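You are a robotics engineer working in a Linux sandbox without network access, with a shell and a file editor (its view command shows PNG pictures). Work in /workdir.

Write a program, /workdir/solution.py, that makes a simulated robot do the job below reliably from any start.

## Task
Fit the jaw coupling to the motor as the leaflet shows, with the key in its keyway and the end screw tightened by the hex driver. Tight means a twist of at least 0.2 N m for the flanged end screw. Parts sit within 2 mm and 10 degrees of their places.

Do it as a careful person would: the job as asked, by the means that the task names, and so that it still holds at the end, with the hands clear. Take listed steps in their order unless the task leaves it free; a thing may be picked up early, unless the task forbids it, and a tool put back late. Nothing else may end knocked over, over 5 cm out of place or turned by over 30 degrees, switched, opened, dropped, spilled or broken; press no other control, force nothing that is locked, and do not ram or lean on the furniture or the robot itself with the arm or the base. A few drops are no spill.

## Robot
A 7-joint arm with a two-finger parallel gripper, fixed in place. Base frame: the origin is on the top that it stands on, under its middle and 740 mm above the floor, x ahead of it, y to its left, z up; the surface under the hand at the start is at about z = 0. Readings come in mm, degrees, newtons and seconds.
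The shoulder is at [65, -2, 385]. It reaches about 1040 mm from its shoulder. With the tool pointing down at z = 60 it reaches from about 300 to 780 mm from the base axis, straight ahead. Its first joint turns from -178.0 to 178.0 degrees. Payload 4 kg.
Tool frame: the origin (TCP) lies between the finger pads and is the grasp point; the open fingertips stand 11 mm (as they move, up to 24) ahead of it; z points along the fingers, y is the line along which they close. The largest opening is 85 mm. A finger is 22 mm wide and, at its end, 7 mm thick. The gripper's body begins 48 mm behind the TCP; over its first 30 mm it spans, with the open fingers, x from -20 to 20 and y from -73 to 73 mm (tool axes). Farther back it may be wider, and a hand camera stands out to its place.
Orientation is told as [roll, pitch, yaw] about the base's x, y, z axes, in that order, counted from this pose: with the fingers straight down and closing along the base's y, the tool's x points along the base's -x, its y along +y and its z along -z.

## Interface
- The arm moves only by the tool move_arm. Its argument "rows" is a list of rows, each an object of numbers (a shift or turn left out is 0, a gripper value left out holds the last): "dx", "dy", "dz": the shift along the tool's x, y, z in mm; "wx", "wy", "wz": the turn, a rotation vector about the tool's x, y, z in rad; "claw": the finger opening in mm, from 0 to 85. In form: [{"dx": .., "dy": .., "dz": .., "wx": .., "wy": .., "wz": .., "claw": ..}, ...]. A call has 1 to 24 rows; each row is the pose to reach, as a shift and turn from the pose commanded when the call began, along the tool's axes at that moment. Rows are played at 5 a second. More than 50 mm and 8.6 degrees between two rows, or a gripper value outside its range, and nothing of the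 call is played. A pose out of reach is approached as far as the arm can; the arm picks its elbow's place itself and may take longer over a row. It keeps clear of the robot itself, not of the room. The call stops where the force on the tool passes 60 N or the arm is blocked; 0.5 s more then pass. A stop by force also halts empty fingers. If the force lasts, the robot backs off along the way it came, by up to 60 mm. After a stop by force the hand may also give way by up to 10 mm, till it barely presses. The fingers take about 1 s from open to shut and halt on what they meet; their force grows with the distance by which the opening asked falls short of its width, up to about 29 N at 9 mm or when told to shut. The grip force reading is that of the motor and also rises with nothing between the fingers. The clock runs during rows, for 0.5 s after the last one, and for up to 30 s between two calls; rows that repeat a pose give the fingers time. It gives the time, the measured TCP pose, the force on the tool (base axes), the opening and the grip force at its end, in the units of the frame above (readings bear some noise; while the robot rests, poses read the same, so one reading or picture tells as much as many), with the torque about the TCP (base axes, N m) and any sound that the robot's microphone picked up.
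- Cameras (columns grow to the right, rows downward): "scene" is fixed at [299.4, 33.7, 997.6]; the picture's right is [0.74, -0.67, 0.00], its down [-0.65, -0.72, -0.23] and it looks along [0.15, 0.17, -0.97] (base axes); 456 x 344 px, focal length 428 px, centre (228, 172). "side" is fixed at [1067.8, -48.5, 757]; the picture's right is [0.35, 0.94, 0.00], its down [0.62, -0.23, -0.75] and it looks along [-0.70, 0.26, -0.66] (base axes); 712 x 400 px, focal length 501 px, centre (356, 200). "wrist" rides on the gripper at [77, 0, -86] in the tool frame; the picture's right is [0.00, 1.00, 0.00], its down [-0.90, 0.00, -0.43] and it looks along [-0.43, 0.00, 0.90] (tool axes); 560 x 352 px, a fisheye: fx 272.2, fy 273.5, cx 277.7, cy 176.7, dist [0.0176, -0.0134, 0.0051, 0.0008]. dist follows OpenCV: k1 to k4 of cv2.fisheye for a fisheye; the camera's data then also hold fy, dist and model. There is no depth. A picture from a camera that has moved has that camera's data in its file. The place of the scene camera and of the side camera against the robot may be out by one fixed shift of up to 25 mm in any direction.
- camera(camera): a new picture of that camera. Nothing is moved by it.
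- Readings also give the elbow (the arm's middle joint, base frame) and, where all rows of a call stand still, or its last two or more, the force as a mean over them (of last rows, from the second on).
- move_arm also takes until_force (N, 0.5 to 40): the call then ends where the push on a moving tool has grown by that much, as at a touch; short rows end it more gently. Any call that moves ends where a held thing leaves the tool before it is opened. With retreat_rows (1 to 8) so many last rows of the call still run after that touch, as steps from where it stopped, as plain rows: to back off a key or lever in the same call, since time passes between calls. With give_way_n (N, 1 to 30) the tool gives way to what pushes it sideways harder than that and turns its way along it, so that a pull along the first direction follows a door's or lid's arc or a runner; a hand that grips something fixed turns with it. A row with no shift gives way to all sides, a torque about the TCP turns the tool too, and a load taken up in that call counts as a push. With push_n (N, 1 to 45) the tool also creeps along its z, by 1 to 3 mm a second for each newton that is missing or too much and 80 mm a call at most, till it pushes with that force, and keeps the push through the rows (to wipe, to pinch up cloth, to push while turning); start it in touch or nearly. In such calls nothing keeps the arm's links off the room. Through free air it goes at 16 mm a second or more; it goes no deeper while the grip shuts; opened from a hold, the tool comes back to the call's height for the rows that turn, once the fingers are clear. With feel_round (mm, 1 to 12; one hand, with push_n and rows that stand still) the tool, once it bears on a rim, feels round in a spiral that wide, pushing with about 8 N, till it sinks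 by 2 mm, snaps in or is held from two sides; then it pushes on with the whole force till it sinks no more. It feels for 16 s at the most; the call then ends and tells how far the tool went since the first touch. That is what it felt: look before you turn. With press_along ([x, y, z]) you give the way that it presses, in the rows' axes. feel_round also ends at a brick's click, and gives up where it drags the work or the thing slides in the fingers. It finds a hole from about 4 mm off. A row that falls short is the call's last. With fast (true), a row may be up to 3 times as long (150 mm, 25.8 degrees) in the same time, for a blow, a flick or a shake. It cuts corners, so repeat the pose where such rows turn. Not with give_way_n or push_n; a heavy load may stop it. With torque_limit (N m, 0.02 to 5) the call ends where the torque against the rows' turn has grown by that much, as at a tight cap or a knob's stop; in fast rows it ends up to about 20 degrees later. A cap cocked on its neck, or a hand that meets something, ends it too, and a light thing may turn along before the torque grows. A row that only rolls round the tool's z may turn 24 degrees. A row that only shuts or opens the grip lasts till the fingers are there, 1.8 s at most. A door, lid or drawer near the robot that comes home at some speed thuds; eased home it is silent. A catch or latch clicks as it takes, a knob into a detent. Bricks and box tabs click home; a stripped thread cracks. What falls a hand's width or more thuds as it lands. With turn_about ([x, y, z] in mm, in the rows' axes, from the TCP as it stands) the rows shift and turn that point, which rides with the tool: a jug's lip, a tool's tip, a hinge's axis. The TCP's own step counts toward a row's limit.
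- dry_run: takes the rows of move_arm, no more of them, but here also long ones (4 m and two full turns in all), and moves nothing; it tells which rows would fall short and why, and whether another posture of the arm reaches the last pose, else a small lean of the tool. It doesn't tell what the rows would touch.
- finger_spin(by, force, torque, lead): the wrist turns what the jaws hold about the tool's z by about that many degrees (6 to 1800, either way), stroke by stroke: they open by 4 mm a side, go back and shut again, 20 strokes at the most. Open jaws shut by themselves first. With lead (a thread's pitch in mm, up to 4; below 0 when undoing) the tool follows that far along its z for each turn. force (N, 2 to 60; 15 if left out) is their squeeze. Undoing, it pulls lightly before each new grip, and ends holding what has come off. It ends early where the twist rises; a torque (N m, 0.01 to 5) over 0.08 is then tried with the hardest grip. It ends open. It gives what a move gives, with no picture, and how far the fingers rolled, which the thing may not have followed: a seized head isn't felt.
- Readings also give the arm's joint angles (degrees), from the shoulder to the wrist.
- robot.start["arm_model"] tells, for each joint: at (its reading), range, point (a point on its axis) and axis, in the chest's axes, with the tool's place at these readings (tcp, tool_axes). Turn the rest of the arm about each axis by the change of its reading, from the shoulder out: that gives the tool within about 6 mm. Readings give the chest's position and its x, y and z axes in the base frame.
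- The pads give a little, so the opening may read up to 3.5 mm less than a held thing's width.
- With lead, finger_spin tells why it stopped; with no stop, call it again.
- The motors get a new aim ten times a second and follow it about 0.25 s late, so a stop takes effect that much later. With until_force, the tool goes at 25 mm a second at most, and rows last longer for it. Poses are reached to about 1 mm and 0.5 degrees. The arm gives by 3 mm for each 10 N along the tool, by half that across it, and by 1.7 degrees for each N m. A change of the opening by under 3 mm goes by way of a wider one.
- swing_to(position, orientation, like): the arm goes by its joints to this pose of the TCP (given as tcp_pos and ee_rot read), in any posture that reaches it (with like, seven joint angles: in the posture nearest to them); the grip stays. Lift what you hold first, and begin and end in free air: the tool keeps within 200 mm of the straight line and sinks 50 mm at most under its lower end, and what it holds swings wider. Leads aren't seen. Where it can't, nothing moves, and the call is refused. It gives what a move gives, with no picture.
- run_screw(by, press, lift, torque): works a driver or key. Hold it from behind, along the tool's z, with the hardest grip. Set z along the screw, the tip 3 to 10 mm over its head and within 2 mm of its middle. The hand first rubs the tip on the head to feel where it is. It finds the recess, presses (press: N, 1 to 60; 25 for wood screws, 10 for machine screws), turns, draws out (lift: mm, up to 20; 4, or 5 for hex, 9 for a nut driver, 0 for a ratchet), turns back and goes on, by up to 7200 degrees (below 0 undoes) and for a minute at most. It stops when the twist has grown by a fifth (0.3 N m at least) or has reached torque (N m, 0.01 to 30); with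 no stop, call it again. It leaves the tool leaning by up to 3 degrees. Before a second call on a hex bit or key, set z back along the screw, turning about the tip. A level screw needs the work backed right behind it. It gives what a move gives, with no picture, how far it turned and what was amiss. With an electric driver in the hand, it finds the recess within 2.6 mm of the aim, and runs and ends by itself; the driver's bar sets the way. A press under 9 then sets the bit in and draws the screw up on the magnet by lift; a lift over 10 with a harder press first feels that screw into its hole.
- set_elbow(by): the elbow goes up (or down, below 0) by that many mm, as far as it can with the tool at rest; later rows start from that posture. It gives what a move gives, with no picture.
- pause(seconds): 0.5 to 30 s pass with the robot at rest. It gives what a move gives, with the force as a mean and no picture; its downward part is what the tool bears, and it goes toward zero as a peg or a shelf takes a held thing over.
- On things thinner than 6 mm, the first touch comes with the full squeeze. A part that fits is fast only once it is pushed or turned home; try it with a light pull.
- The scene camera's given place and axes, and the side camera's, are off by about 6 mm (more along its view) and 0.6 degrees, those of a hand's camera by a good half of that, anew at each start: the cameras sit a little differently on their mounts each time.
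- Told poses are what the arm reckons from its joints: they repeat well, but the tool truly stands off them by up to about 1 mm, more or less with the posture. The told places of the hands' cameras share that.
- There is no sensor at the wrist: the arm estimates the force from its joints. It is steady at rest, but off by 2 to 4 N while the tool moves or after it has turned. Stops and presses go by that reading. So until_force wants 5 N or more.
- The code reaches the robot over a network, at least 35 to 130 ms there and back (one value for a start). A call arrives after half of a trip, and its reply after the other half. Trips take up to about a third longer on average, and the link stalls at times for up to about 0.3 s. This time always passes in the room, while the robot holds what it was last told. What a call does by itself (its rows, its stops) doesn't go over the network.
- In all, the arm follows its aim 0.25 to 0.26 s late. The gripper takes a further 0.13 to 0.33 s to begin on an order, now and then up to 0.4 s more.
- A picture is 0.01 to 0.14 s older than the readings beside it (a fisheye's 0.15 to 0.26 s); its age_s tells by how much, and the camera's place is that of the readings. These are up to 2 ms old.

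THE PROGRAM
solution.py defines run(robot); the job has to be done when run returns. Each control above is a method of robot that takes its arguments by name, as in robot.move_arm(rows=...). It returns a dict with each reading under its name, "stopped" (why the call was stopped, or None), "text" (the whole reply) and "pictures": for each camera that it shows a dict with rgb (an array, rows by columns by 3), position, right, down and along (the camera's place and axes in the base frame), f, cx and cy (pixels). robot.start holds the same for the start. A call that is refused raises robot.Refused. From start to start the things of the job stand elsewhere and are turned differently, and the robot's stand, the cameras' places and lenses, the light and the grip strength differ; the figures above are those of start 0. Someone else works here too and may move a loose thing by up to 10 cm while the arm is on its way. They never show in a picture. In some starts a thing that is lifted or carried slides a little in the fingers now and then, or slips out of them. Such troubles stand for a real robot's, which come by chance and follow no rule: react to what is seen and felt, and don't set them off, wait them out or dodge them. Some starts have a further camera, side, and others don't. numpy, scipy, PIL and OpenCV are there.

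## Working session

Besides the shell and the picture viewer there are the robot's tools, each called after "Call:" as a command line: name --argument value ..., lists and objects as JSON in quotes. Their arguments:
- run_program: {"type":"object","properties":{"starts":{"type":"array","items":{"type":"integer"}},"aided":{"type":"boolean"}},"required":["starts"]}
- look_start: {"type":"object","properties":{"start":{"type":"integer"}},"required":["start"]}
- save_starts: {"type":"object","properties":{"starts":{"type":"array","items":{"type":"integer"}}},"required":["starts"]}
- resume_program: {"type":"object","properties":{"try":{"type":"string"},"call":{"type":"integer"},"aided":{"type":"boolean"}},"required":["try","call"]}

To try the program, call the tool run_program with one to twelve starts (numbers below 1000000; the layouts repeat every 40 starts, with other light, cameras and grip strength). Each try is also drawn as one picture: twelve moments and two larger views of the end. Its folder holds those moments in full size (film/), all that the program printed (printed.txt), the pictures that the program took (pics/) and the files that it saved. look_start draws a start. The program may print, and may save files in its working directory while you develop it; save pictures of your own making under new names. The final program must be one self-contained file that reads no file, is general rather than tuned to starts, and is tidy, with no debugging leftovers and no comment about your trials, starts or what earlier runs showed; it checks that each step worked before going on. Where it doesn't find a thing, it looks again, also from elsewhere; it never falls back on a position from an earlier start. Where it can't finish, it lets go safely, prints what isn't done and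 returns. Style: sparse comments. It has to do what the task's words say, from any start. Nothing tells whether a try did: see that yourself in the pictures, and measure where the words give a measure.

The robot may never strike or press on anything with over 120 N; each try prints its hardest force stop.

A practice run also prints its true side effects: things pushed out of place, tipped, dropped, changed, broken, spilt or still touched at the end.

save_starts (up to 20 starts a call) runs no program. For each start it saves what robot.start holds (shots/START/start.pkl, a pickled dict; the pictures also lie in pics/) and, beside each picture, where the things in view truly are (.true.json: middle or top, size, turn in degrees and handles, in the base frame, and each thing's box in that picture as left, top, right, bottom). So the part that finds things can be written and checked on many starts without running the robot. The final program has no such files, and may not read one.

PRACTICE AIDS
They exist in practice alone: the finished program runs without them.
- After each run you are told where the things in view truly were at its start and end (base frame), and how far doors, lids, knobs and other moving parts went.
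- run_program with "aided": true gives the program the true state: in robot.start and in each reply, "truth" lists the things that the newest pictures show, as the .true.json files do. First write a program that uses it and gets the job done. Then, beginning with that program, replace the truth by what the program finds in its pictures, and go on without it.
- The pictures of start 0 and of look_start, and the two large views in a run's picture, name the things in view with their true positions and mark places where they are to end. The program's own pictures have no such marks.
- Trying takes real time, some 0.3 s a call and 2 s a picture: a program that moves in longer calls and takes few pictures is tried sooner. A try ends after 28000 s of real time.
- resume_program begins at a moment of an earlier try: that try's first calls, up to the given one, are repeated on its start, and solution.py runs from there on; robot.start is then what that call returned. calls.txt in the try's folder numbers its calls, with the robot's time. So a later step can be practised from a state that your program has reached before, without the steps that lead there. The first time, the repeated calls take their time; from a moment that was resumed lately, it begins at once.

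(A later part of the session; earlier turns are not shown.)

```bash
cd /workdir/dev && cat src/5_arm.py src/6_bench.py
```

```text
# ---------------------------------------------------------------- the arm

SHOULDER = np.array([60.0, 0.0, 385.0])
UPPER_ARM, FOREARM, HAND_LENGTH = 420.8, 314.3, 309.5
CAMERA = np.array([77.0, 0.0, -86.0])


def posture(pose):
    """Elbow, wrist and the joint angles 1, 2, 4, 5, 6, 7 with the elbow up; None out of reach."""
    T = hand_frame(pose)
    wrist = T[:3, 3] - HAND_LENGTH * T[:3, 2]
    span = wrist - SHOULDER
    reach = norm(span)
    if not 255 < reach < 722:
        return None
    j1 = heading(span)
    out, across = radial(j1), radial(j1 + 90)
    rise = np.degrees(np.arccos((UPPER_ARM ** 2 + reach ** 2 - FOREARM ** 2) / (2 * UPPER_ARM * reach)))
    j2 = angle_between(span, Z) - rise
    elbow = SHOULDER + UPPER_ARM * (out * np.sin(np.radians(j2)) + Z * np.cos(np.radians(j2)))
    fore = (wrist - elbow) / FOREARM
    hinge = np.cross(fore, T[:3, 2]) + 1e-3 * across
    side = np.sign(hinge @ across) or 1
    hinge *= side / norm(hinge)
    j5 = np.degrees(np.arctan2(np.cross(across, hinge) @ fore, across @ hinge))
    j7 = np.degrees(np.arctan2(np.cross(hinge, T[:3, 1]) @ T[:3, 2], -hinge @ T[:3, 1]))
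    joints = j1, j2, angle_between(elbow - SHOULDER, fore), j5, side * angle_between(fore, T[:3, 2]), j7
    return elbow, wrist, np.array(joints)


def reachable(pose):
    found = posture(pose)
    return found is not None and 268 < norm(found[1] - SHOULDER) < 706 and (abs(found[2]) < [105, 110, 145, 140, 112, 158]).all()


def in_reach(pose):
    """The pose, moved level toward or away from the shoulder as far as the arm's length and the bend of its wrist ask."""
    span = pose[:3] - HAND_LENGTH * hand_frame(pose)[:3, 2] - SHOULDER
    for longest in range(712, 560, -6):
        level = np.sqrt(max(np.clip(norm(span), 266, longest) ** 2 - span[2] ** 2, 1))
        moved = pose + np.r_[span[:2] * (level / norm(span[:2]) - 1), 0, 0, 0]
        if (found := posture(moved)) is None or found[2][4] < 115:
            break
    return moved


def raised(pose, by):
    return pose + [0, 0, by, 0, 0]


def to_polar(pose):
    """Radius and bearing from the shoulder, height, yaw against the bearing, tilt."""
    bearing = heading(pose[:2] - SHOULDER[:2])
    return np.array([norm(pose[:2] - SHOULDER[:2]), bearing, pose[2], wrap(pose[3] - bearing - 180), pose[4]])


def from_polar(p):
    return np.r_[(SHOULDER + p[0] * radial(p[1]))[:2], p[2], p[1] + p[3] + 180, p[4]]


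def arc(a, b):
    """Poses from a to b round the shoulder, never turning the wrist through its end stop."""
    p, q = to_polar(a), to_polar(b)
    d = q - p
    length = norm([d[0], np.radians(d[1]) * max(p[0], q[0]), d[2]])
    n = int(max(length / 44, np.hypot(d[1] + d[3], d[4]) / 7.8)) + 1
    return [from_polar(p + d * i / n) for i in range(1, n + 1)]


def line(a, b, step=44, angle=7.8):
    d = np.asarray(b, float) - a
    d[3] = wrap(d[3])
    n = int(max(norm(d[:3]) / step, norm(d[3:]) / angle)) + 1
    return [a + d * i / n for i in range(1, n + 1)]


def as_rows(start, poses):
    rows, last = [], np.zeros(3)
    for pose in poses:
        T = inv(start) @ hand_frame(pose)
        short = Rotation.from_matrix(T[:3, :3]).as_rotvec()
        last = min(short, short * (1 - 2 * np.pi / max(norm(short), 1)), key=lambda w: norm(w - last))
        rows.append(dict(zip(('dx', 'dy', 'dz', 'wx', 'wy', 'wz'), np.r_[T[:3, 3], last].tolist())))
    return rows


class Arm:
    def __init__(self, robot):
        self.robot = robot
        self.mount = np.zeros(6)
        self.note(robot.start)

    def note(self, reply):
        self.T = shift(*reply['tcp_pos'])
        self.T[:3, :3] = Rotation.from_euler('xyz', reply['ee_rot'], degrees=True).as_matrix() @ np.diag([-1, 1, -1])
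        self.pose = hand_pose(self.T)
        self.width, self.joints = reply['width'], np.array(reply['joint angles'])
        self.force, self.twist = np.array(reply['ft_force']), float(self.T[:3, 2] @ reply['ft_torque'])
        self.stopped = reply.get('stopped')

    def play(self, poses, claw=None, **options):
        """Runs through the poses; False if the arm was stopped or fell short."""
        poses = [p for a, b in zip([self.pose, *poses], poses) for p in line(a, b, 48, 8.3)]
        for i in range(0, len(poses), 24):
            rows, end = as_rows(self.T, poses[i:i + 24]), hand_frame(poses[i:i + 24][-1])
            if claw is not None:
                rows = [dict(row, claw=float(claw)) for row in rows]
            self.note(self.robot.move_arm(rows=rows, **options))
            if self.stopped or norm(self.T[:3, 3] - end[:3, 3]) > 15 or turned(self.T, end) > 4:
                return False
        return True

    def move(self, pose, tolerance=1.5):
        for _ in range(4):
            if norm(self.pose[:3] - pose[:3]) < tolerance and turned(self.T, hand_frame(pose)) < tolerance:
                return
            self.play(line(self.pose, pose))
        if norm(self.pose[:3] - pose[:3]) > 3:
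            raise Trouble('the arm does not get to its goal')

    def rise(self, by):
        self.move(in_reach(raised(self.pose, by)))

    def feel(self, pose, force, step=1.5):
        """Goes gently toward the pose; True if it touched something on the way."""
        return not self.play(line(self.pose, pose, step), until_force=force)

    def can_follow(self, poses):
        reply = self.robot.dry_run(rows=as_rows(self.T, poses[::-(len(poses) // 24 + 1)][::-1]))
        return 'row' not in str(reply.get('would fall short'))

    def swing(self, pose):
        j1, j2, j4, j5, j6, j7 = posture(pose)[2].tolist()
        angles = Rotation.from_matrix(hand_frame(pose)[:3, :3] @ np.diag([-1, 1, -1])).as_euler('xyz', degrees=True)
        try:
            self.note(self.robot.swing_to(position=pose[:3].tolist(), orientation=angles.tolist(), like=[j1, j2, 0, j4, j5, j6, j7]))
        except self.robot.Refused:
            return False
        return True

    def claw(self, width):
        self.note(self.robot.move_arm(rows=[{'claw': float(width)}]))

    def rest(self):
        self.note(self.robot.pause(seconds=0.5))

    def look(self):
        self.rest()
        return View(self.robot.camera(camera='wrist')['pictures']['wrist'], self.T, self.width, self.mount)


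def vantage(point, distance, yaw, tilt):
    """The hand pose that shows the point at that distance in the clear part of the picture."""
    aim = CAMERA + distance * np.array([-np.sin(np.radians(13)), 0, np.cos(np.radians(13))])
    return np.r_[point - hand_frame([0, 0, 0, yaw, tilt])[:3, :3] @ aim, yaw, tilt]



# ---------------------------------------------------------------- the bench: what is where, and moving among it

def over_bench(pose, width):
    lowest = [apply(hand_frame(pose), piece)[:, 2].min() for piece in hand_shape(round(width)).pieces]
    return min(lowest) > 0.4 and min(lowest[6:]) > 8


class Bench:
    def __init__(self, robot):
        self.arm = Arm(robot)
        self.where = {PLINTH: np.eye(4)}
        self.held, self.hold, self.held_width = None, None, 0.0
        self.open_wood, self.last_seen = None, {}
        self.before = [], {}  # views of the motor after the last step, and what was where then
        self.astray = None    # a part that does not rest on the bench alone

    def others(self, *left_out):
        return [(shape, T) for shape, T in self.where.items() if shape not in left_out]

    def in_front(self, view, shape):
        """What may hide that shape in the view."""
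        return self.others(shape) + ([(self.held.shape, view.hand @ self.hold)] if self.held else [])

    def gap(self, pose, width, *left_out):
        """How far the hand keeps from the things on the bench; negative if it would meet the bench itself."""
        return clearance(hand_shape(round(width)), hand_frame(pose), self.others(*left_out)) if over_bench(pose, width) else -1.0

    def load_gap(self, pose):
        return clearance(self.held.shape, hand_frame(pose) @ self.hold, self.others()) if self.held else 30

    def route(self, goal, width):
        def gap(pose):
            return min(self.load_gap(pose), self.gap(pose, width))

        start = self.arm.pose
        tight = min(gap(start), gap(goal), 14) - 4
        for height in sorted({max(start[2], goal[2], h) for h in range(0, 500, 55)}):
            a, b = (in_reach(np.r_[p[:2], height, p[3:]]) for p in (start, goal))
            up, over, down = ([in_reach(p) for p in leg] for leg in (line(start, a), arc(a, b), line(b, goal)))
            short = len(over) == 1
            if all(gap(p) > (tight if short else 16) for p in [a] + over) and all(gap(p) > tight for p in up + down):
                return up + over + down
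        return None

    def travel(self, goal, width=None):
        """width is the opening that an empty hand takes on the way."""
        goal = in_reach(goal)
        for _ in range(3):
            path = self.route(goal, max(width or 0, self.arm.width))
            if path is None:
                break
            arrived = self.arm.play(path, claw=width)
            self.check_hold(wait=not arrived)
            if arrived:
                return
        raise Trouble('the way is blocked')

    def check_hold(self, wait=False):
        if self.held and wait:
            self.arm.rest()
        if self.held and self.arm.width < self.held_width - 3:
            part, self.held = self.held, None
            self.lose(part, self.arm.T @ self.hold)
            raise Trouble(f'the {part.name} slipped out of the fingers')

    def view_of(self, point, distance, yaw=0.0, tilt=-13.0):
        """A picture of the point from about that distance; None if the arm cannot get there."""
        width = self.arm.width if self.held else 85
        polar = to_polar(vantage(point, distance, heading(point - SHOULDER) + 180 + yaw, tilt))
        pose = in_reach(from_polar(np.clip(polar, [230, -95, 0, -150, -40], [800, 92, 500, 150, 40])))
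        while min(self.gap(pose, width), self.load_gap(pose)) < 20:
            pose = in_reach(raised(pose, 30))
        path = self.route(pose, width)
        if path is None or not self.arm.can_follow(path):
            return None
        self.travel(pose, None if self.held else width)
        return self.arm.look()

    def sweep(self, centre, wide=1.0):
        bearing = heading(centre - SHOULDER)
        stops = [(out, side * 160) for side in (-1, 1) for out in (-220, -70, 80, 230)[::-side]]
        views = [self.view_of(centre * [1, 1, 0] + wide * (out * radial(bearing) + side * radial(bearing + 90)), 410) for out, side in stops]
        return [v for v in views if v]

    def find_motor(self):
        """Looks where the fixed camera aims first, then all along the bench."""
        scene = self.arm.robot.start['pictures']['scene']
        eye, along = np.array(scene['position']), np.array(scene['along'])
        aim = heading(eye - along * eye[2] / along[2] - SHOULDER)
        self.arm.play(line(self.arm.pose, np.r_[self.arm.pose[:2], 420, self.arm.pose[3:]]), claw=85)
        any(self.arm.swing(from_polar([480, bearing, 400, 0, -13])) for bearing in (np.clip(aim, -45, 45), 0, -30))
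        for bearing in (aim, 0, 40, 80, -40, -80):
            self.travel(from_polar([480, bearing, 400, 0, -13]))
            first = self.arm.look()
            for _, xy in motor_spots([first], SHOULDER + 500 * radial(bearing)):
                view = self.view_of(np.r_[xy, 125], 270)
                value, T = scan(MOTOR, [view], upright(*xy), 21, 1.5, np.arange(0, 90, 3)) if view else (0, None)
                if value > 0.45:
                    return slid(T, *fit(MOTOR, [view], lambda x, v: slid(T, *x), [3, 3, 3])), [view, first]
        raise Trouble('the motor is not to be seen')

    def survey(self):
        motor, first = self.find_motor()
        centre = motor[:3, 3]
        views = [self.view_of(centre + 125 * Z, 190, yaw, tilt) for yaw, tilt in ((-45, -10), (-135, 10), (45, 10), (135, -10))]
        views = [v for v in views if v] + first + self.sweep(centre)
        self.arm.mount, self.where[MOTOR] = calibrate(views, motor)
        for shape, find in ((LEAFLET, find_leaflet), (STAND, find_stand)):
            self.note(shape, find(views, centre, self.others(shape)))
            if shape not in self.where:
                views += self.sweep(centre, 1.7)
                self.note(shape, find(views, centre, self.others()))
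        self.open_wood = Plan(views, centre, 500, 10)
        for part in (HEX_DRIVER, *PARTS):
            self.note(part.shape, locate(part, views, centre, 440, self.others()))
        self.before = self.round_motor(), dict(self.where)

    def note(self, shape, T):
        if T is None:
            self.where.pop(shape, None)
        else:
            self.where[shape] = T

    def stand_moved(self, views):
        """Notes the stand anew, and says so, if the views clearly have it somewhere else."""
        others = self.in_front(views[-1], STAND)
        if STAND in self.where and agreement(STAND, views, self.where[STAND][None], others)[0] > 0.45:
            return False
        T = find_stand(views, views[-1].eye, others)
        if T is None or agreement(STAND, views, T[None], others)[0] < 0.55:
            return False
        self.where[STAND] = T
        return True

    def examine(self, part, spot, half):
        """Looks for the part round that spot from three sides, which also tells how it rests."""
        views = [v for yaw in (-80, 0, 80) if (v := self.view_of(spot * [1, 1, 0], 250, yaw, 12))]
        if views and part is HEX_DRIVER:
            self.stand_moved(views)
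        self.note(part.shape, locate(part, views, spot, half, self.others()) if views else None)
        return part.shape in self.where

    def round_motor(self):
        return [self.view_of(apply(self.where[MOTOR], 135 * Z), 190, yaw, 12) for yaw in (-130, -45, 45, 130)]

    def examine_motor(self, part):
        """Looks whether the part has fallen on the motor or against it, by what has changed there since the last step."""
        pairs = [pair for pair in zip(self.round_motor(), self.before[0]) if all(pair)]
        former = apply(self.before[1].get(part.shape, np.eye(4)), part.shape.middle)
        if len(pairs) > 1 and (T := rummage(part, *zip(*pairs), self.where[MOTOR], former, self.others())) is not None:
            self.where[part.shape], self.astray = T, part
        return part.shape in self.where

    def search(self, part):
        """Looks round where the part last was, then on the motor, then over the whole bench."""
        if part in self.last_seen and (self.examine(part, self.last_seen[part], 160) or self.examine_motor(part)):
            return
        centre = self.where[MOTOR][:3, 3]
        for wide, half in ((1.0, 440), (1.7, 620)):
            T = locate(part, self.sweep(centre, wide), centre, half, self.others())
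            if T is not None and self.examine(part, apply(T, part.shape.middle), 70):
                return
        raise Trouble(f'the {part.name} is not to be seen')

    def lose(self, part, T):
        """Forgets the part's pose, but not that it was last at T."""
        self.last_seen[part], self.astray = apply(T, part.shape.middle), None
        self.note(part.shape, None)
```

```bash
cd /workdir/dev && cat src/7_hands.py src/8_job.py
```

```text
# ---------------------------------------------------------------- picking up and putting down

def pose_for(T, hold):
    """The hand pose that brings a part, held so, to T."""
    pose = hand_pose(T @ inv(hold))
    pose[:3] += T[:3, 3] - (hand_frame(pose) @ hold)[:3, 3]
    return pose


def awkward(pose):
    return 0.012 * abs(to_polar(pose)[3]) + 0.05 * abs(pose[4])


def pinch_of(hold, ahead=12):
    """The point of a held part's axis that lies that far ahead of the TCP, between the pads, in the part's own frame."""
    return Z * apply(inv(hold), ahead * Z)[2]


def bite(points, tip):
    """How far points, given in the tool frame, lie inside the outline of pads that end at tip."""
    return np.minimum(11 - abs(points[:, 0]), tip - points[:, 2])


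def pinches(shape, T):
    """All the ways in which the pads would meet the shape at T face to face: hand pose, width and firmness."""
    size = np.ptp(shape.points, axis=0).max()
    for yaw, tilt in product(range(0, 360, 10), (0, -15, 15, -30, 30, -45, 45)):
        axes = hand_frame([*apply(T, shape.middle), yaw, tilt])
        local = apply(inv(axes) @ T, shape.points)
        for aside, depth in product(size * np.linspace(-0.7, 0.7, 9), size * np.array([0.14, 0.18, 0.23, 0.3, 0.45, 0.62])):
            inside = local[abs(local[:, 0] - aside) < 11] - aside * X
            if not len(inside):
                continue
            tip = inside[:, 2].min() + depth
            inside = inside[inside[:, 2] < tip]
            y, deep = inside[:, 1], bite(inside, tip)
            left, right = (side & (deep > 1.8) for side in (y > y.max() - 0.2, y < y.min() + 0.2))
            if left.any() and right.any() and 4 < np.ptp(y) < 70:
                slant = cdist(inside[left, ::2], inside[right, ::2]).min() / np.ptp(y)
                if slant < 0.35:
                    pose = np.r_[apply(axes, [aside, (y.max() + y.min()) / 2, tip - fingertip(np.ptp(y))]), yaw, tilt]
                    lever = norm(inside[left | right, ::2].mean(0) + [aside, 0]) / size
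                    yield pose, np.ptp(y), min(deep[left].max(), deep[right].max(), 5) - 10 * slant - 4 * lever


def squared(part, hold):
    """The hold as it becomes when the flat pads have closed on the part."""
    across, pinch = hold[1, :3], apply(hold, pinch_of(hold, 18))
    face = hold[:3, :3] @ (across * (abs(across) == abs(across).max() if part is SHAFT_KEY else [1, 1, 0]))
    if face[1] < 0.85:
        return hold
    return shift(*pinch * [1, 0, 1]) @ turn(np.cross(face / norm(face), Y), np.degrees(1)) @ shift(*-pinch) @ hold


def tipped(part, T):
    return tilt_of(right_way_up(part, T))


def rests(part, hold, width):
    """The poses in which a part, held so, can be left on the bench by leaning the hand."""
    stable = part.fallen + (0,) * (part is not HEX_DRIVER)
    plumb = -np.degrees(np.arctan2(hold[0, 2], -hold[2, 2]))
    for tilt in {round(wrap(plumb + side * goal)) for goal in (0, *part.fallen, 180) for side in (1, -1)}:
        rest = grounded(part.shape, hand_frame([0, 0, 0, 0, tilt]) @ hold)
        if abs(tilt) < 59 and min(abs(tipped(part, rest) - goal) for goal in stable) < 4 and over_bench(pose_for(rest, hold), width + 12):
            yield rest


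@dataclass
class Grasp:
    hold: np.ndarray  # the part's pose in the tool frame
    width: float
    opening: float
    merit: float


class Hands(Bench):
    taken = None   # the hold as last known for sure
    caution = 0.0  # more room for the hand after it has met something
    missed = ()    # the hand's poses in the grasps that have just failed

    def grasp_at(self, part, T, pose, width, merit, rooms=((16, 7), (7, 1.5))):
        """The grasp with the hand at that pose, opened by as much as there is room for; None if there is none."""
        if reachable(pose) and reachable(raised(pose, 60)):
            merit -= awkward(pose) + 6 * sum(turned(hand_frame(pose), old) < 15 for old in self.missed)
            for room, least in rooms:
                gap = self.gap(pose, width + room, part.shape)
                if gap > least + self.caution and self.gap(pose, width, part.shape) > 0.2:
                    return Grasp(inv(hand_frame(pose)) @ T, width, width + room, merit + min(gap, 12) / 2 + room / 3)
        return None

    def grasps(self, part, T, grip, tilts):
        """The usual grasps of the part at T that the arm reaches and that touch nothing else."""
        height, depth, width = grip
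        floor = 0.9 + (T[2, 3] + 16 if grip == END_SCREW.grip else apply(T, part.shape.points)[:, 2].min())
        yaws = heading(T[:3, 2]) + np.array([0, 180]) if 20 < tilt_of(T) < 160 else heading(T[:3, 0]) + 90 + np.array(part.faces)
        for yaw, tilt in product(yaws, tilts):
            pose = np.r_[apply(T, height * Z) - (fingertip(width) - depth) * hand_frame([0, 0, 0, yaw, tilt])[:3, 2], yaw, tilt]
            pose[2] += max(0, floor - apply(hand_frame(pose), hand_shape(width).points)[:, 2].min())
            points = apply(inv(hand_frame(pose)) @ T, part.shape.points)
            overlap = bite(points, fingertip(width))[abs(points[:, 1]) > width / 2 - 1.5].max(initial=0)
            if overlap > 2.2 and (grasp := self.grasp_at(part, T, pose, width, min(overlap, 5))):
                yield grasp

    def any_grasps(self, part, T):
        """The usual grasps by which a part at T can be moved, whether or not they serve to fit it."""
        fallen = tilt_of(T) > 20
        tilts = (0, -15, 15, -30, 30, -45, 45, -55, 55) if fallen else (0, -8, 8, -14, 14, -22, 22, -32, 32)
        grips = [part.grip]
        if part is SHAFT_KEY:
            grips = [(along, *part.grip[1:]) for along in ((12, 5, 19) if fallen else (18, 21))]
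        elif part is END_SCREW:
            grips = [FLANGE_GRIP] if fallen else [FLANGE_GRIP, part.grip]
        return [grasp for grip in grips for grasp in self.grasps(part, T, grip, tilts)]

    def odd_grasp(self, part, T):
        """The best grasp of any kind, for a part that offers none of the usual ones; None if there is none."""
        grasps = (self.grasp_at(part, T, *pinch, ((7, 1.5), (4, 0.3))) for pinch in pinches(part.shape, T))
        for grasp in sorted(filter(None, grasps), key=lambda grasp: -grasp.merit)[:60]:
            pose, hand = pose_for(T, grasp.hold), hand_shape(round(grasp.opening))
            way_down = (clearance(hand, hand_frame(raised(pose, up)), self.others()) for up in (0, 3, 7, 12, 20))
            if min(way_down) > 0.3 and self.can_reach(pose, grasp.opening):
                return grasp
        return None

    def can_reach(self, pose, width):
        path = self.route(in_reach(raised(pose, 60)), width)
        return path is not None and self.arm.can_follow(path + [pose])

    def follow(self, part, views):
        """Corrects the part's pose from the views; False if the newest shows that it has been moved."""
        old, others = self.where[part.shape], self.others(part.shape)
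        if part is self.astray or tilt_of(old) > 20:
            T = self.where[part.shape] = refine(part, views, scan(part.shape, views, old, 2, 1, others=others)[1], others)
            return agreement(part.shape, views[-1:], T[None], others)[0] > 0.25
        spot = apply(old, part.shape.middle)
        for some, half in ((views[-1:], 130), (views, 50))[:len(views)]:
            seen = locate(part, some, spot, half, others, tilt_of(old))
            if seen is None or norm(apply(seen, part.shape.middle) - spot) > 8:
                return False
        self.where[part.shape] = like(part, seen, old)
        return angle_between(self.where[part.shape][:3, 2], old[:3, 2]) < 25

    def grip(self, part, grasp):
        """Closes on the part, watching it on the way down. False if it is no longer to be had that way."""
        def goal(height):
            return raised(pose_for(self.where[part.shape], grasp.hold), height)

        views, others = [], self.others(part.shape)
        for height in (120, 60):
            self.travel(goal(height), grasp.opening)
            views.append(self.arm.look())
            if not self.follow(part, views):
                self.lose(part, self.where[part.shape])
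                return False
            if not reachable(goal(0)) or self.gap(goal(0), grasp.opening, part.shape) < 0:
                return False
        self.arm.move(goal(55), 0.7)
        touched = self.arm.feel(goal(0), 12, step=5)
        views.append(self.arm.look())
        T = self.where[part.shape] = refine(part, views, self.where[part.shape], others)
        before, now = (agreement(part.shape, [v], T[None], others)[0] for v in views[1:])
        if not touched and now > 0.5 * before:
            self.arm.move(goal(0), 0.3)
            if self.close_on(part, grasp.width):
                return True
            self.arm.claw(grasp.opening)
        self.caution += 3 * touched * (part is not self.astray)
        self.missed += (self.arm.T,)
        self.lose(part, T)
        self.arm.rise(60)
        return False

    def close_on(self, part, width):
        self.arm.claw(0)
        if abs(self.arm.width - width) > 2.5:
            return False
        self.held, self.held_width, self.caution, self.astray, self.missed = part, self.arm.width, 0.0, None, ()
        self.hold = self.taken = squared(part, inv(self.arm.T) @ self.where.pop(part.shape))
        return True

    def lift(self, by):
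        self.arm.rise(by)
        self.check_hold()

    def inspect_hold(self):
        """Looks how the part sits in the fingers now, and whether it has slid or turned; gives the picture."""
        view = self.arm.look()
        self.check_hold()
        part, others, taken = self.held, self.others(), view.hand @ self.taken
        large = part in (MOTOR_HUB, PUMP_HUB, COUPLING_SPIDER)
        axes = upright(*apply(taken, pinch_of(self.taken)), self.arm.pose[3])

        def moved(x):
            return axes @ nudge(np.r_[x[:5], 0]) @ inv(axes) @ taken @ turn(Z, x[5])

        def value(x):
            return agreement(part.shape, [view], moved(x)[None], others)[0]

        def fitted(start, spread):
            return start + fit(part.shape, [view], lambda x, v: moved(start + x), spread, others=others)

        x = fitted(np.zeros(6), [0.6, 0.3, 0.4, 0.01, 0.7, 2 if large else 0.01])
        if large:
            grid = np.array([(a, 0, 0, 0, b, 0) for a, b in product((0, -0.8, 0.8, -1.6, 1.6), (0, -2, 2, -4, 4, -7, 7, -10, 10))], float)
            poses, drops = np.array([moved(g) for g in grid]), np.arange(0, 24, 0.5)
            values = np.array([agreement(part.shape, [view], shift(z=-d) @ poses, others) for d in drops])
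            drop, best = np.unravel_index((values - 0.004 * norm(grid * [3, 0, 0, 0, 1, 0], axis=1)).argmax(), values.shape)
            spins = np.arange(-60, 60, 2) if part is PUMP_HUB else np.arange(-20, 21, 2)
            for start in (x, grid[best] - [0, 0, drops[drop], 0, 0, 0]):
                other = fitted(max((np.r_[start[:5], spin] for spin in spins), key=value), [0.7, 0.4, 0.8, 0.01, 1.5, 2])
                if value(other) > value(x) + 0.06:
                    x, self.taken = other, inv(view.hand) @ moved(other)
        self.hold = inv(view.hand) @ moved(x)
        return view

    def let_go(self, ease):
        part, self.held = self.held, None
        self.where[part.shape] = self.arm.T @ self.hold
        self.arm.claw(min(self.arm.width + ease, 85))
        self.arm.rest()

    def free_spots(self, near, *left_out):
        """Spots of bare bench, some way apart, the nearest first."""
        plan, spots = self.open_wood, []
        out = norm(plan.xy - SHOULDER[:2], axis=-1)
        for xy in sorted(plan.xy[(plan.ring('wood', 0, 0, 70) > 0.9) & (out > 320) & (out < 650)], key=lambda xy: norm(xy - near[:2])):
            if all(norm(xy - spot) > 55 for spot in spots) and clearance(ELBOW_ROOM, upright(*xy), self.others(*left_out)) > 5:
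                spots.append(xy)
                if len(spots) == 16:
                    break
        return spots

    def placings(self, part, rest, hold, width, spots):
        """Where on those spots the hand can put down a part that it holds so and that is to rest so; the best first."""
        goals = [(i, upright(*xy, 0, yaw) @ rest) for i, xy in enumerate(spots) for yaw in range(0, 360, 30)]
        for _, goal in sorted(goals, key=lambda g: 0.15 * g[0] + awkward(pose_for(g[1], hold))):
            pose = pose_for(goal, hold)
            room = min(self.gap(pose, width + 12, part.shape), clearance(part.shape, goal, self.others(part.shape)))
            if reachable(pose) and reachable(raised(pose, 30)) and room > 10:
                yield goal

    def set_aside(self, part, usable):
        """Moves a part that is out of reach, hemmed in or fallen to where usable(T) holds, or a step toward that."""
        T = self.where[part.shape]
        spots, judged = self.free_spots(T[:3, 3], part.shape), {}

        def helps(goal):
            goal = right_way_up(part, goal)
            key = tuple((goal[:3, 2:] * [4, 0.1]).round().flat)
            if key not in judged:
                next_tilts = (tipped(part, rest) for g in self.any_grasps(part, goal) for rest in rests(part, g.hold, g.width))
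                judged[key] = usable(goal) or any(tilt < tilt_of(goal) - 20 for tilt in next_tilts)
            return judged[key]

        def rating(grasp, rest):
            return grasp.merit - 0.1 * abs(pinch_of(grasp.hold)[2] - part.shape.middle[2]) + 20 * (tipped(part, rest) < 8) - tipped(part, rest) / 9

        ways = [(g, rest) for g in self.any_grasps(part, T) for rest in rests(part, squared(part, g.hold), g.width)]
        for grasp, rest in sorted(ways, key=lambda way: -rating(*way))[:30]:
            goal = next(filter(helps, islice(self.placings(part, rest, squared(part, grasp.hold), grasp.width, spots), 70)), None)
            if goal is not None and self.can_reach(pose_for(T, grasp.hold), grasp.opening):
                if self.grip(part, grasp) and self.comes_free():
                    self.put_down(goal)
                return
        grasp = self.odd_grasp(part, T)
        if grasp is None:
            self.lose(part, T)
            raise Trouble(f'the {part.name} lies where the hand cannot take it')
        if self.grip(part, grasp) and self.comes_free():
            self.lay_down()

    def comes_free(self):
        """Lifts what the hand has taken, gently at first; lets it go again if it holds fast."""
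        part, T = self.held, self.arm.T @ self.hold
        stuck = self.arm.feel(raised(self.arm.pose, 10), 20, step=2.5)
        self.check_hold()
        if stuck:
            self.let_go(6)
            self.lose(part, T)
        self.lift(25)
        return not stuck

    def put_down(self, T):
        part = self.held
        self.travel(raised(pose_for(T, self.hold), 20))
        self.inspect_hold()
        self.arm.move(raised(pose_for(T, self.hold), 4), 0.4)
        for _ in range(3):
            self.arm.feel(raised(pose_for(T, self.hold), -2.5), 6, step=0.7)
            if (self.arm.T @ self.hold)[2, 3] < T[2, 3] + 1.5:
                break
        self.let_go(12)
        self.where[part.shape] = right_way_up(part, T)
        self.arm.rise(60)

    def lay_down(self):
        """Puts what the hand holds on a free spot of the bench."""
        if not self.held:
            return
        self.lift(30)
        part, T = self.held, self.arm.T @ self.hold
        spots = self.free_spots(T[:3, 3])
        anyhow = grounded(part.shape, hand_frame([0, 0, 0, 0, -50 if part is HEX_DRIVER else self.arm.pose[4]]) @ self.hold)
        for rest in (*sorted(rests(part, self.hold, self.held_width), key=lambda rest: tipped(part, rest)), anyhow):
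            for goal in self.placings(part, rest, self.hold, self.held_width, spots):
                return self.put_down(goal)
        raise Trouble(f'there is no place to put the {part.name} down')

    def fetch(self, part, merit, tilts=(0,)):
        """Ends with the part in the hand, by the grasp that merit(hold) rates best; it gives None for a useless one."""
        def useful(T):
            return ((g.merit + m, g) for g in self.grasps(part, T, part.grip, tilts) if (m := merit(g.hold)) is not None)

        for _ in range(9):
            if part.shape not in self.where:
                self.search(part)
            T = self.where[part.shape]
            best = [] if part is self.astray else [g for _, g in sorted(useful(T), key=lambda rated: -rated[0])[:12]]
            grasp = next((g for g in best if self.can_reach(pose_for(T, g.hold), g.opening)), None)
            if grasp is None:
                self.set_aside(part, lambda goal: any(useful(goal)))
            elif self.grip(part, grasp):
                return
        raise Trouble(f'the {part.name} could not be picked up')


# ---------------------------------------------------------------- fitting the parts

NUDGES = [(0, 0), (0, 0), (0.7, 0), (-0.7, 0), (0, 0.7), (0, -0.7), (1.4, 0), (-1.4, 0), (0.8, 1.2), (-0.8, -1.2)]


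class Fitter(Hands):
    def motor_in(self, view):
        """The motor's pose as this view has it, which takes up the arm's own error in this posture."""
        T = self.where[MOTOR]
        return slid(T, *fit(MOTOR, [view], lambda x, v: slid(T, *x), [1.5, 1.5, 0.4, 1], others=self.in_front(view, MOTOR)))

    def best_seat(self, part, hold):
        """The merit and the turn of the best way to seat a part that is held so."""
        best = (None, None)
        spins = np.arange(0, 360, part.period) if part.period else np.arange(0, 360, 30) - hand_pose(inv(hold))[3]
        for spin in spins if tilt_of(hold) > 160 else ():
            pose = pose_for(self.where[MOTOR] @ upright(0, part.seat[0], part.release, spin), hold)
            if reachable(pose) and reachable(raised(pose, 60)):
                merit = 2 * min(self.gap(pose, part.grip[2] + part.ease, part.shape), 1.5) - awkward(pose)
                if best[0] is None or merit > best[0]:
                    best = merit, spin
        return best

    def insert(self, part):
        spin, motor = self.best_seat(part, self.hold)[1], self.where[MOTOR]
        if spin is None:
            self.lay_down()
            raise Trouble(f'the {part.name} sits askew in the fingers')

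        def at(z, aside=(0, 0)):
            pose = pose_for(motor @ upright(0, part.seat[0], z, spin), self.hold)
            return pose + np.r_[rotated(aside, pose[3]), 0, 0, 0]

        self.travel(at(part.entry + 30))
        motor = self.motor_in(self.inspect_hold())
        for aside in NUDGES:
            self.arm.move(at(part.entry + 4), 0.4)
            motor = self.motor_in(self.inspect_hold())
            self.arm.move(at(part.entry + 2, aside), 0.2)
            for _ in range(2):
                self.arm.feel(at(part.release - 3 * (part.release == part.seat[1]), aside), 7, step=1.2)
                self.check_hold()
                foot = (self.arm.T @ self.hold)[2, 3] - motor[2, 3]
                if foot < part.release + 2:
                    self.let_go(part.ease)
                    self.arm.rise(45)
                    return
                if foot > part.entry - 2:
                    break
            self.lift(part.entry + 4 - min(foot, part.entry))
        self.lay_down()
        raise Trouble(f'the {part.name} does not go into its place')

    def offset_of(self, part, views):
        """How far above its seat the views have the part, how far it is turned, and how well that fits."""
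        motors, others = {v: self.motor_in(v) for v in views}, self.others(part.shape)

        def place(x, v):
            return motors[v] @ upright(0, part.seat[0], part.seat[1] + x[0], x[1])

        def value(x):
            return np.mean([agreement(part.shape, [v], place(x, v)[None], others)[0] for v in views])

        turns = (0, -6, 6, -12, 12) if part is MOTOR_HUB else (0,)
        rough = np.array(max(product(np.arange(-2, 20.0), turns), key=value))
        x = rough + fit(part.shape, views, lambda x, v: place(rough + x, v), [1, 3 if part is MOTOR_HUB else 0.01], (2, 1.5, 1.2), others)
        return x[0], x[1], value(x)

    def keyway_filled(self, view):
        """Empty, the keyway is dark; the end of the key, level with the shaft's, is as bright as that."""
        motor = self.motor_in(view)
        spots = at_height(square(1.2) + [0, SHAFT_KEY.seat[0]], SHAFT_TOP), at_height(polygon(6.3, 4, 45) * [1, 0.8], SHAFT_TOP)
        key, shaft = (np.median(View.sample(view.planes, view.project(apply(motor, points)))[:, 0]) for points in spots)
        return 0.72 < key / shaft < 1.4

    def is_home(self, part):
        """Looks from all sides whether the part sits in its place, and notes it there if so."""
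        around = self.round_motor()
        views = [v for v in around if v]
        above, askew, match = self.offset_of(part, views)
        there = np.mean([self.keyway_filled(v) for v in views]) > 0.6 if part is SHAFT_KEY else match > 0.42
        if not there or above > part.play or abs(askew) > 2.5:
            return False
        self.where[part.shape], self.astray = self.where[MOTOR] @ upright(0, *part.seat), None
        self.before = around, dict(self.where)
        return True

    def mount(self, part):
        if not self.held:
            if part.shape not in self.where:
                self.search(part)
            if part is self.astray and self.is_home(part):
                return
            self.fetch(part, lambda hold: self.best_seat(part, hold)[0])
        self.lift(40)
        self.inspect_hold()
        self.insert(part)
        if not self.is_home(part):
            self.lose(part, self.where[part.shape])
            raise Trouble(f'the {part.name} is not in its place')
```

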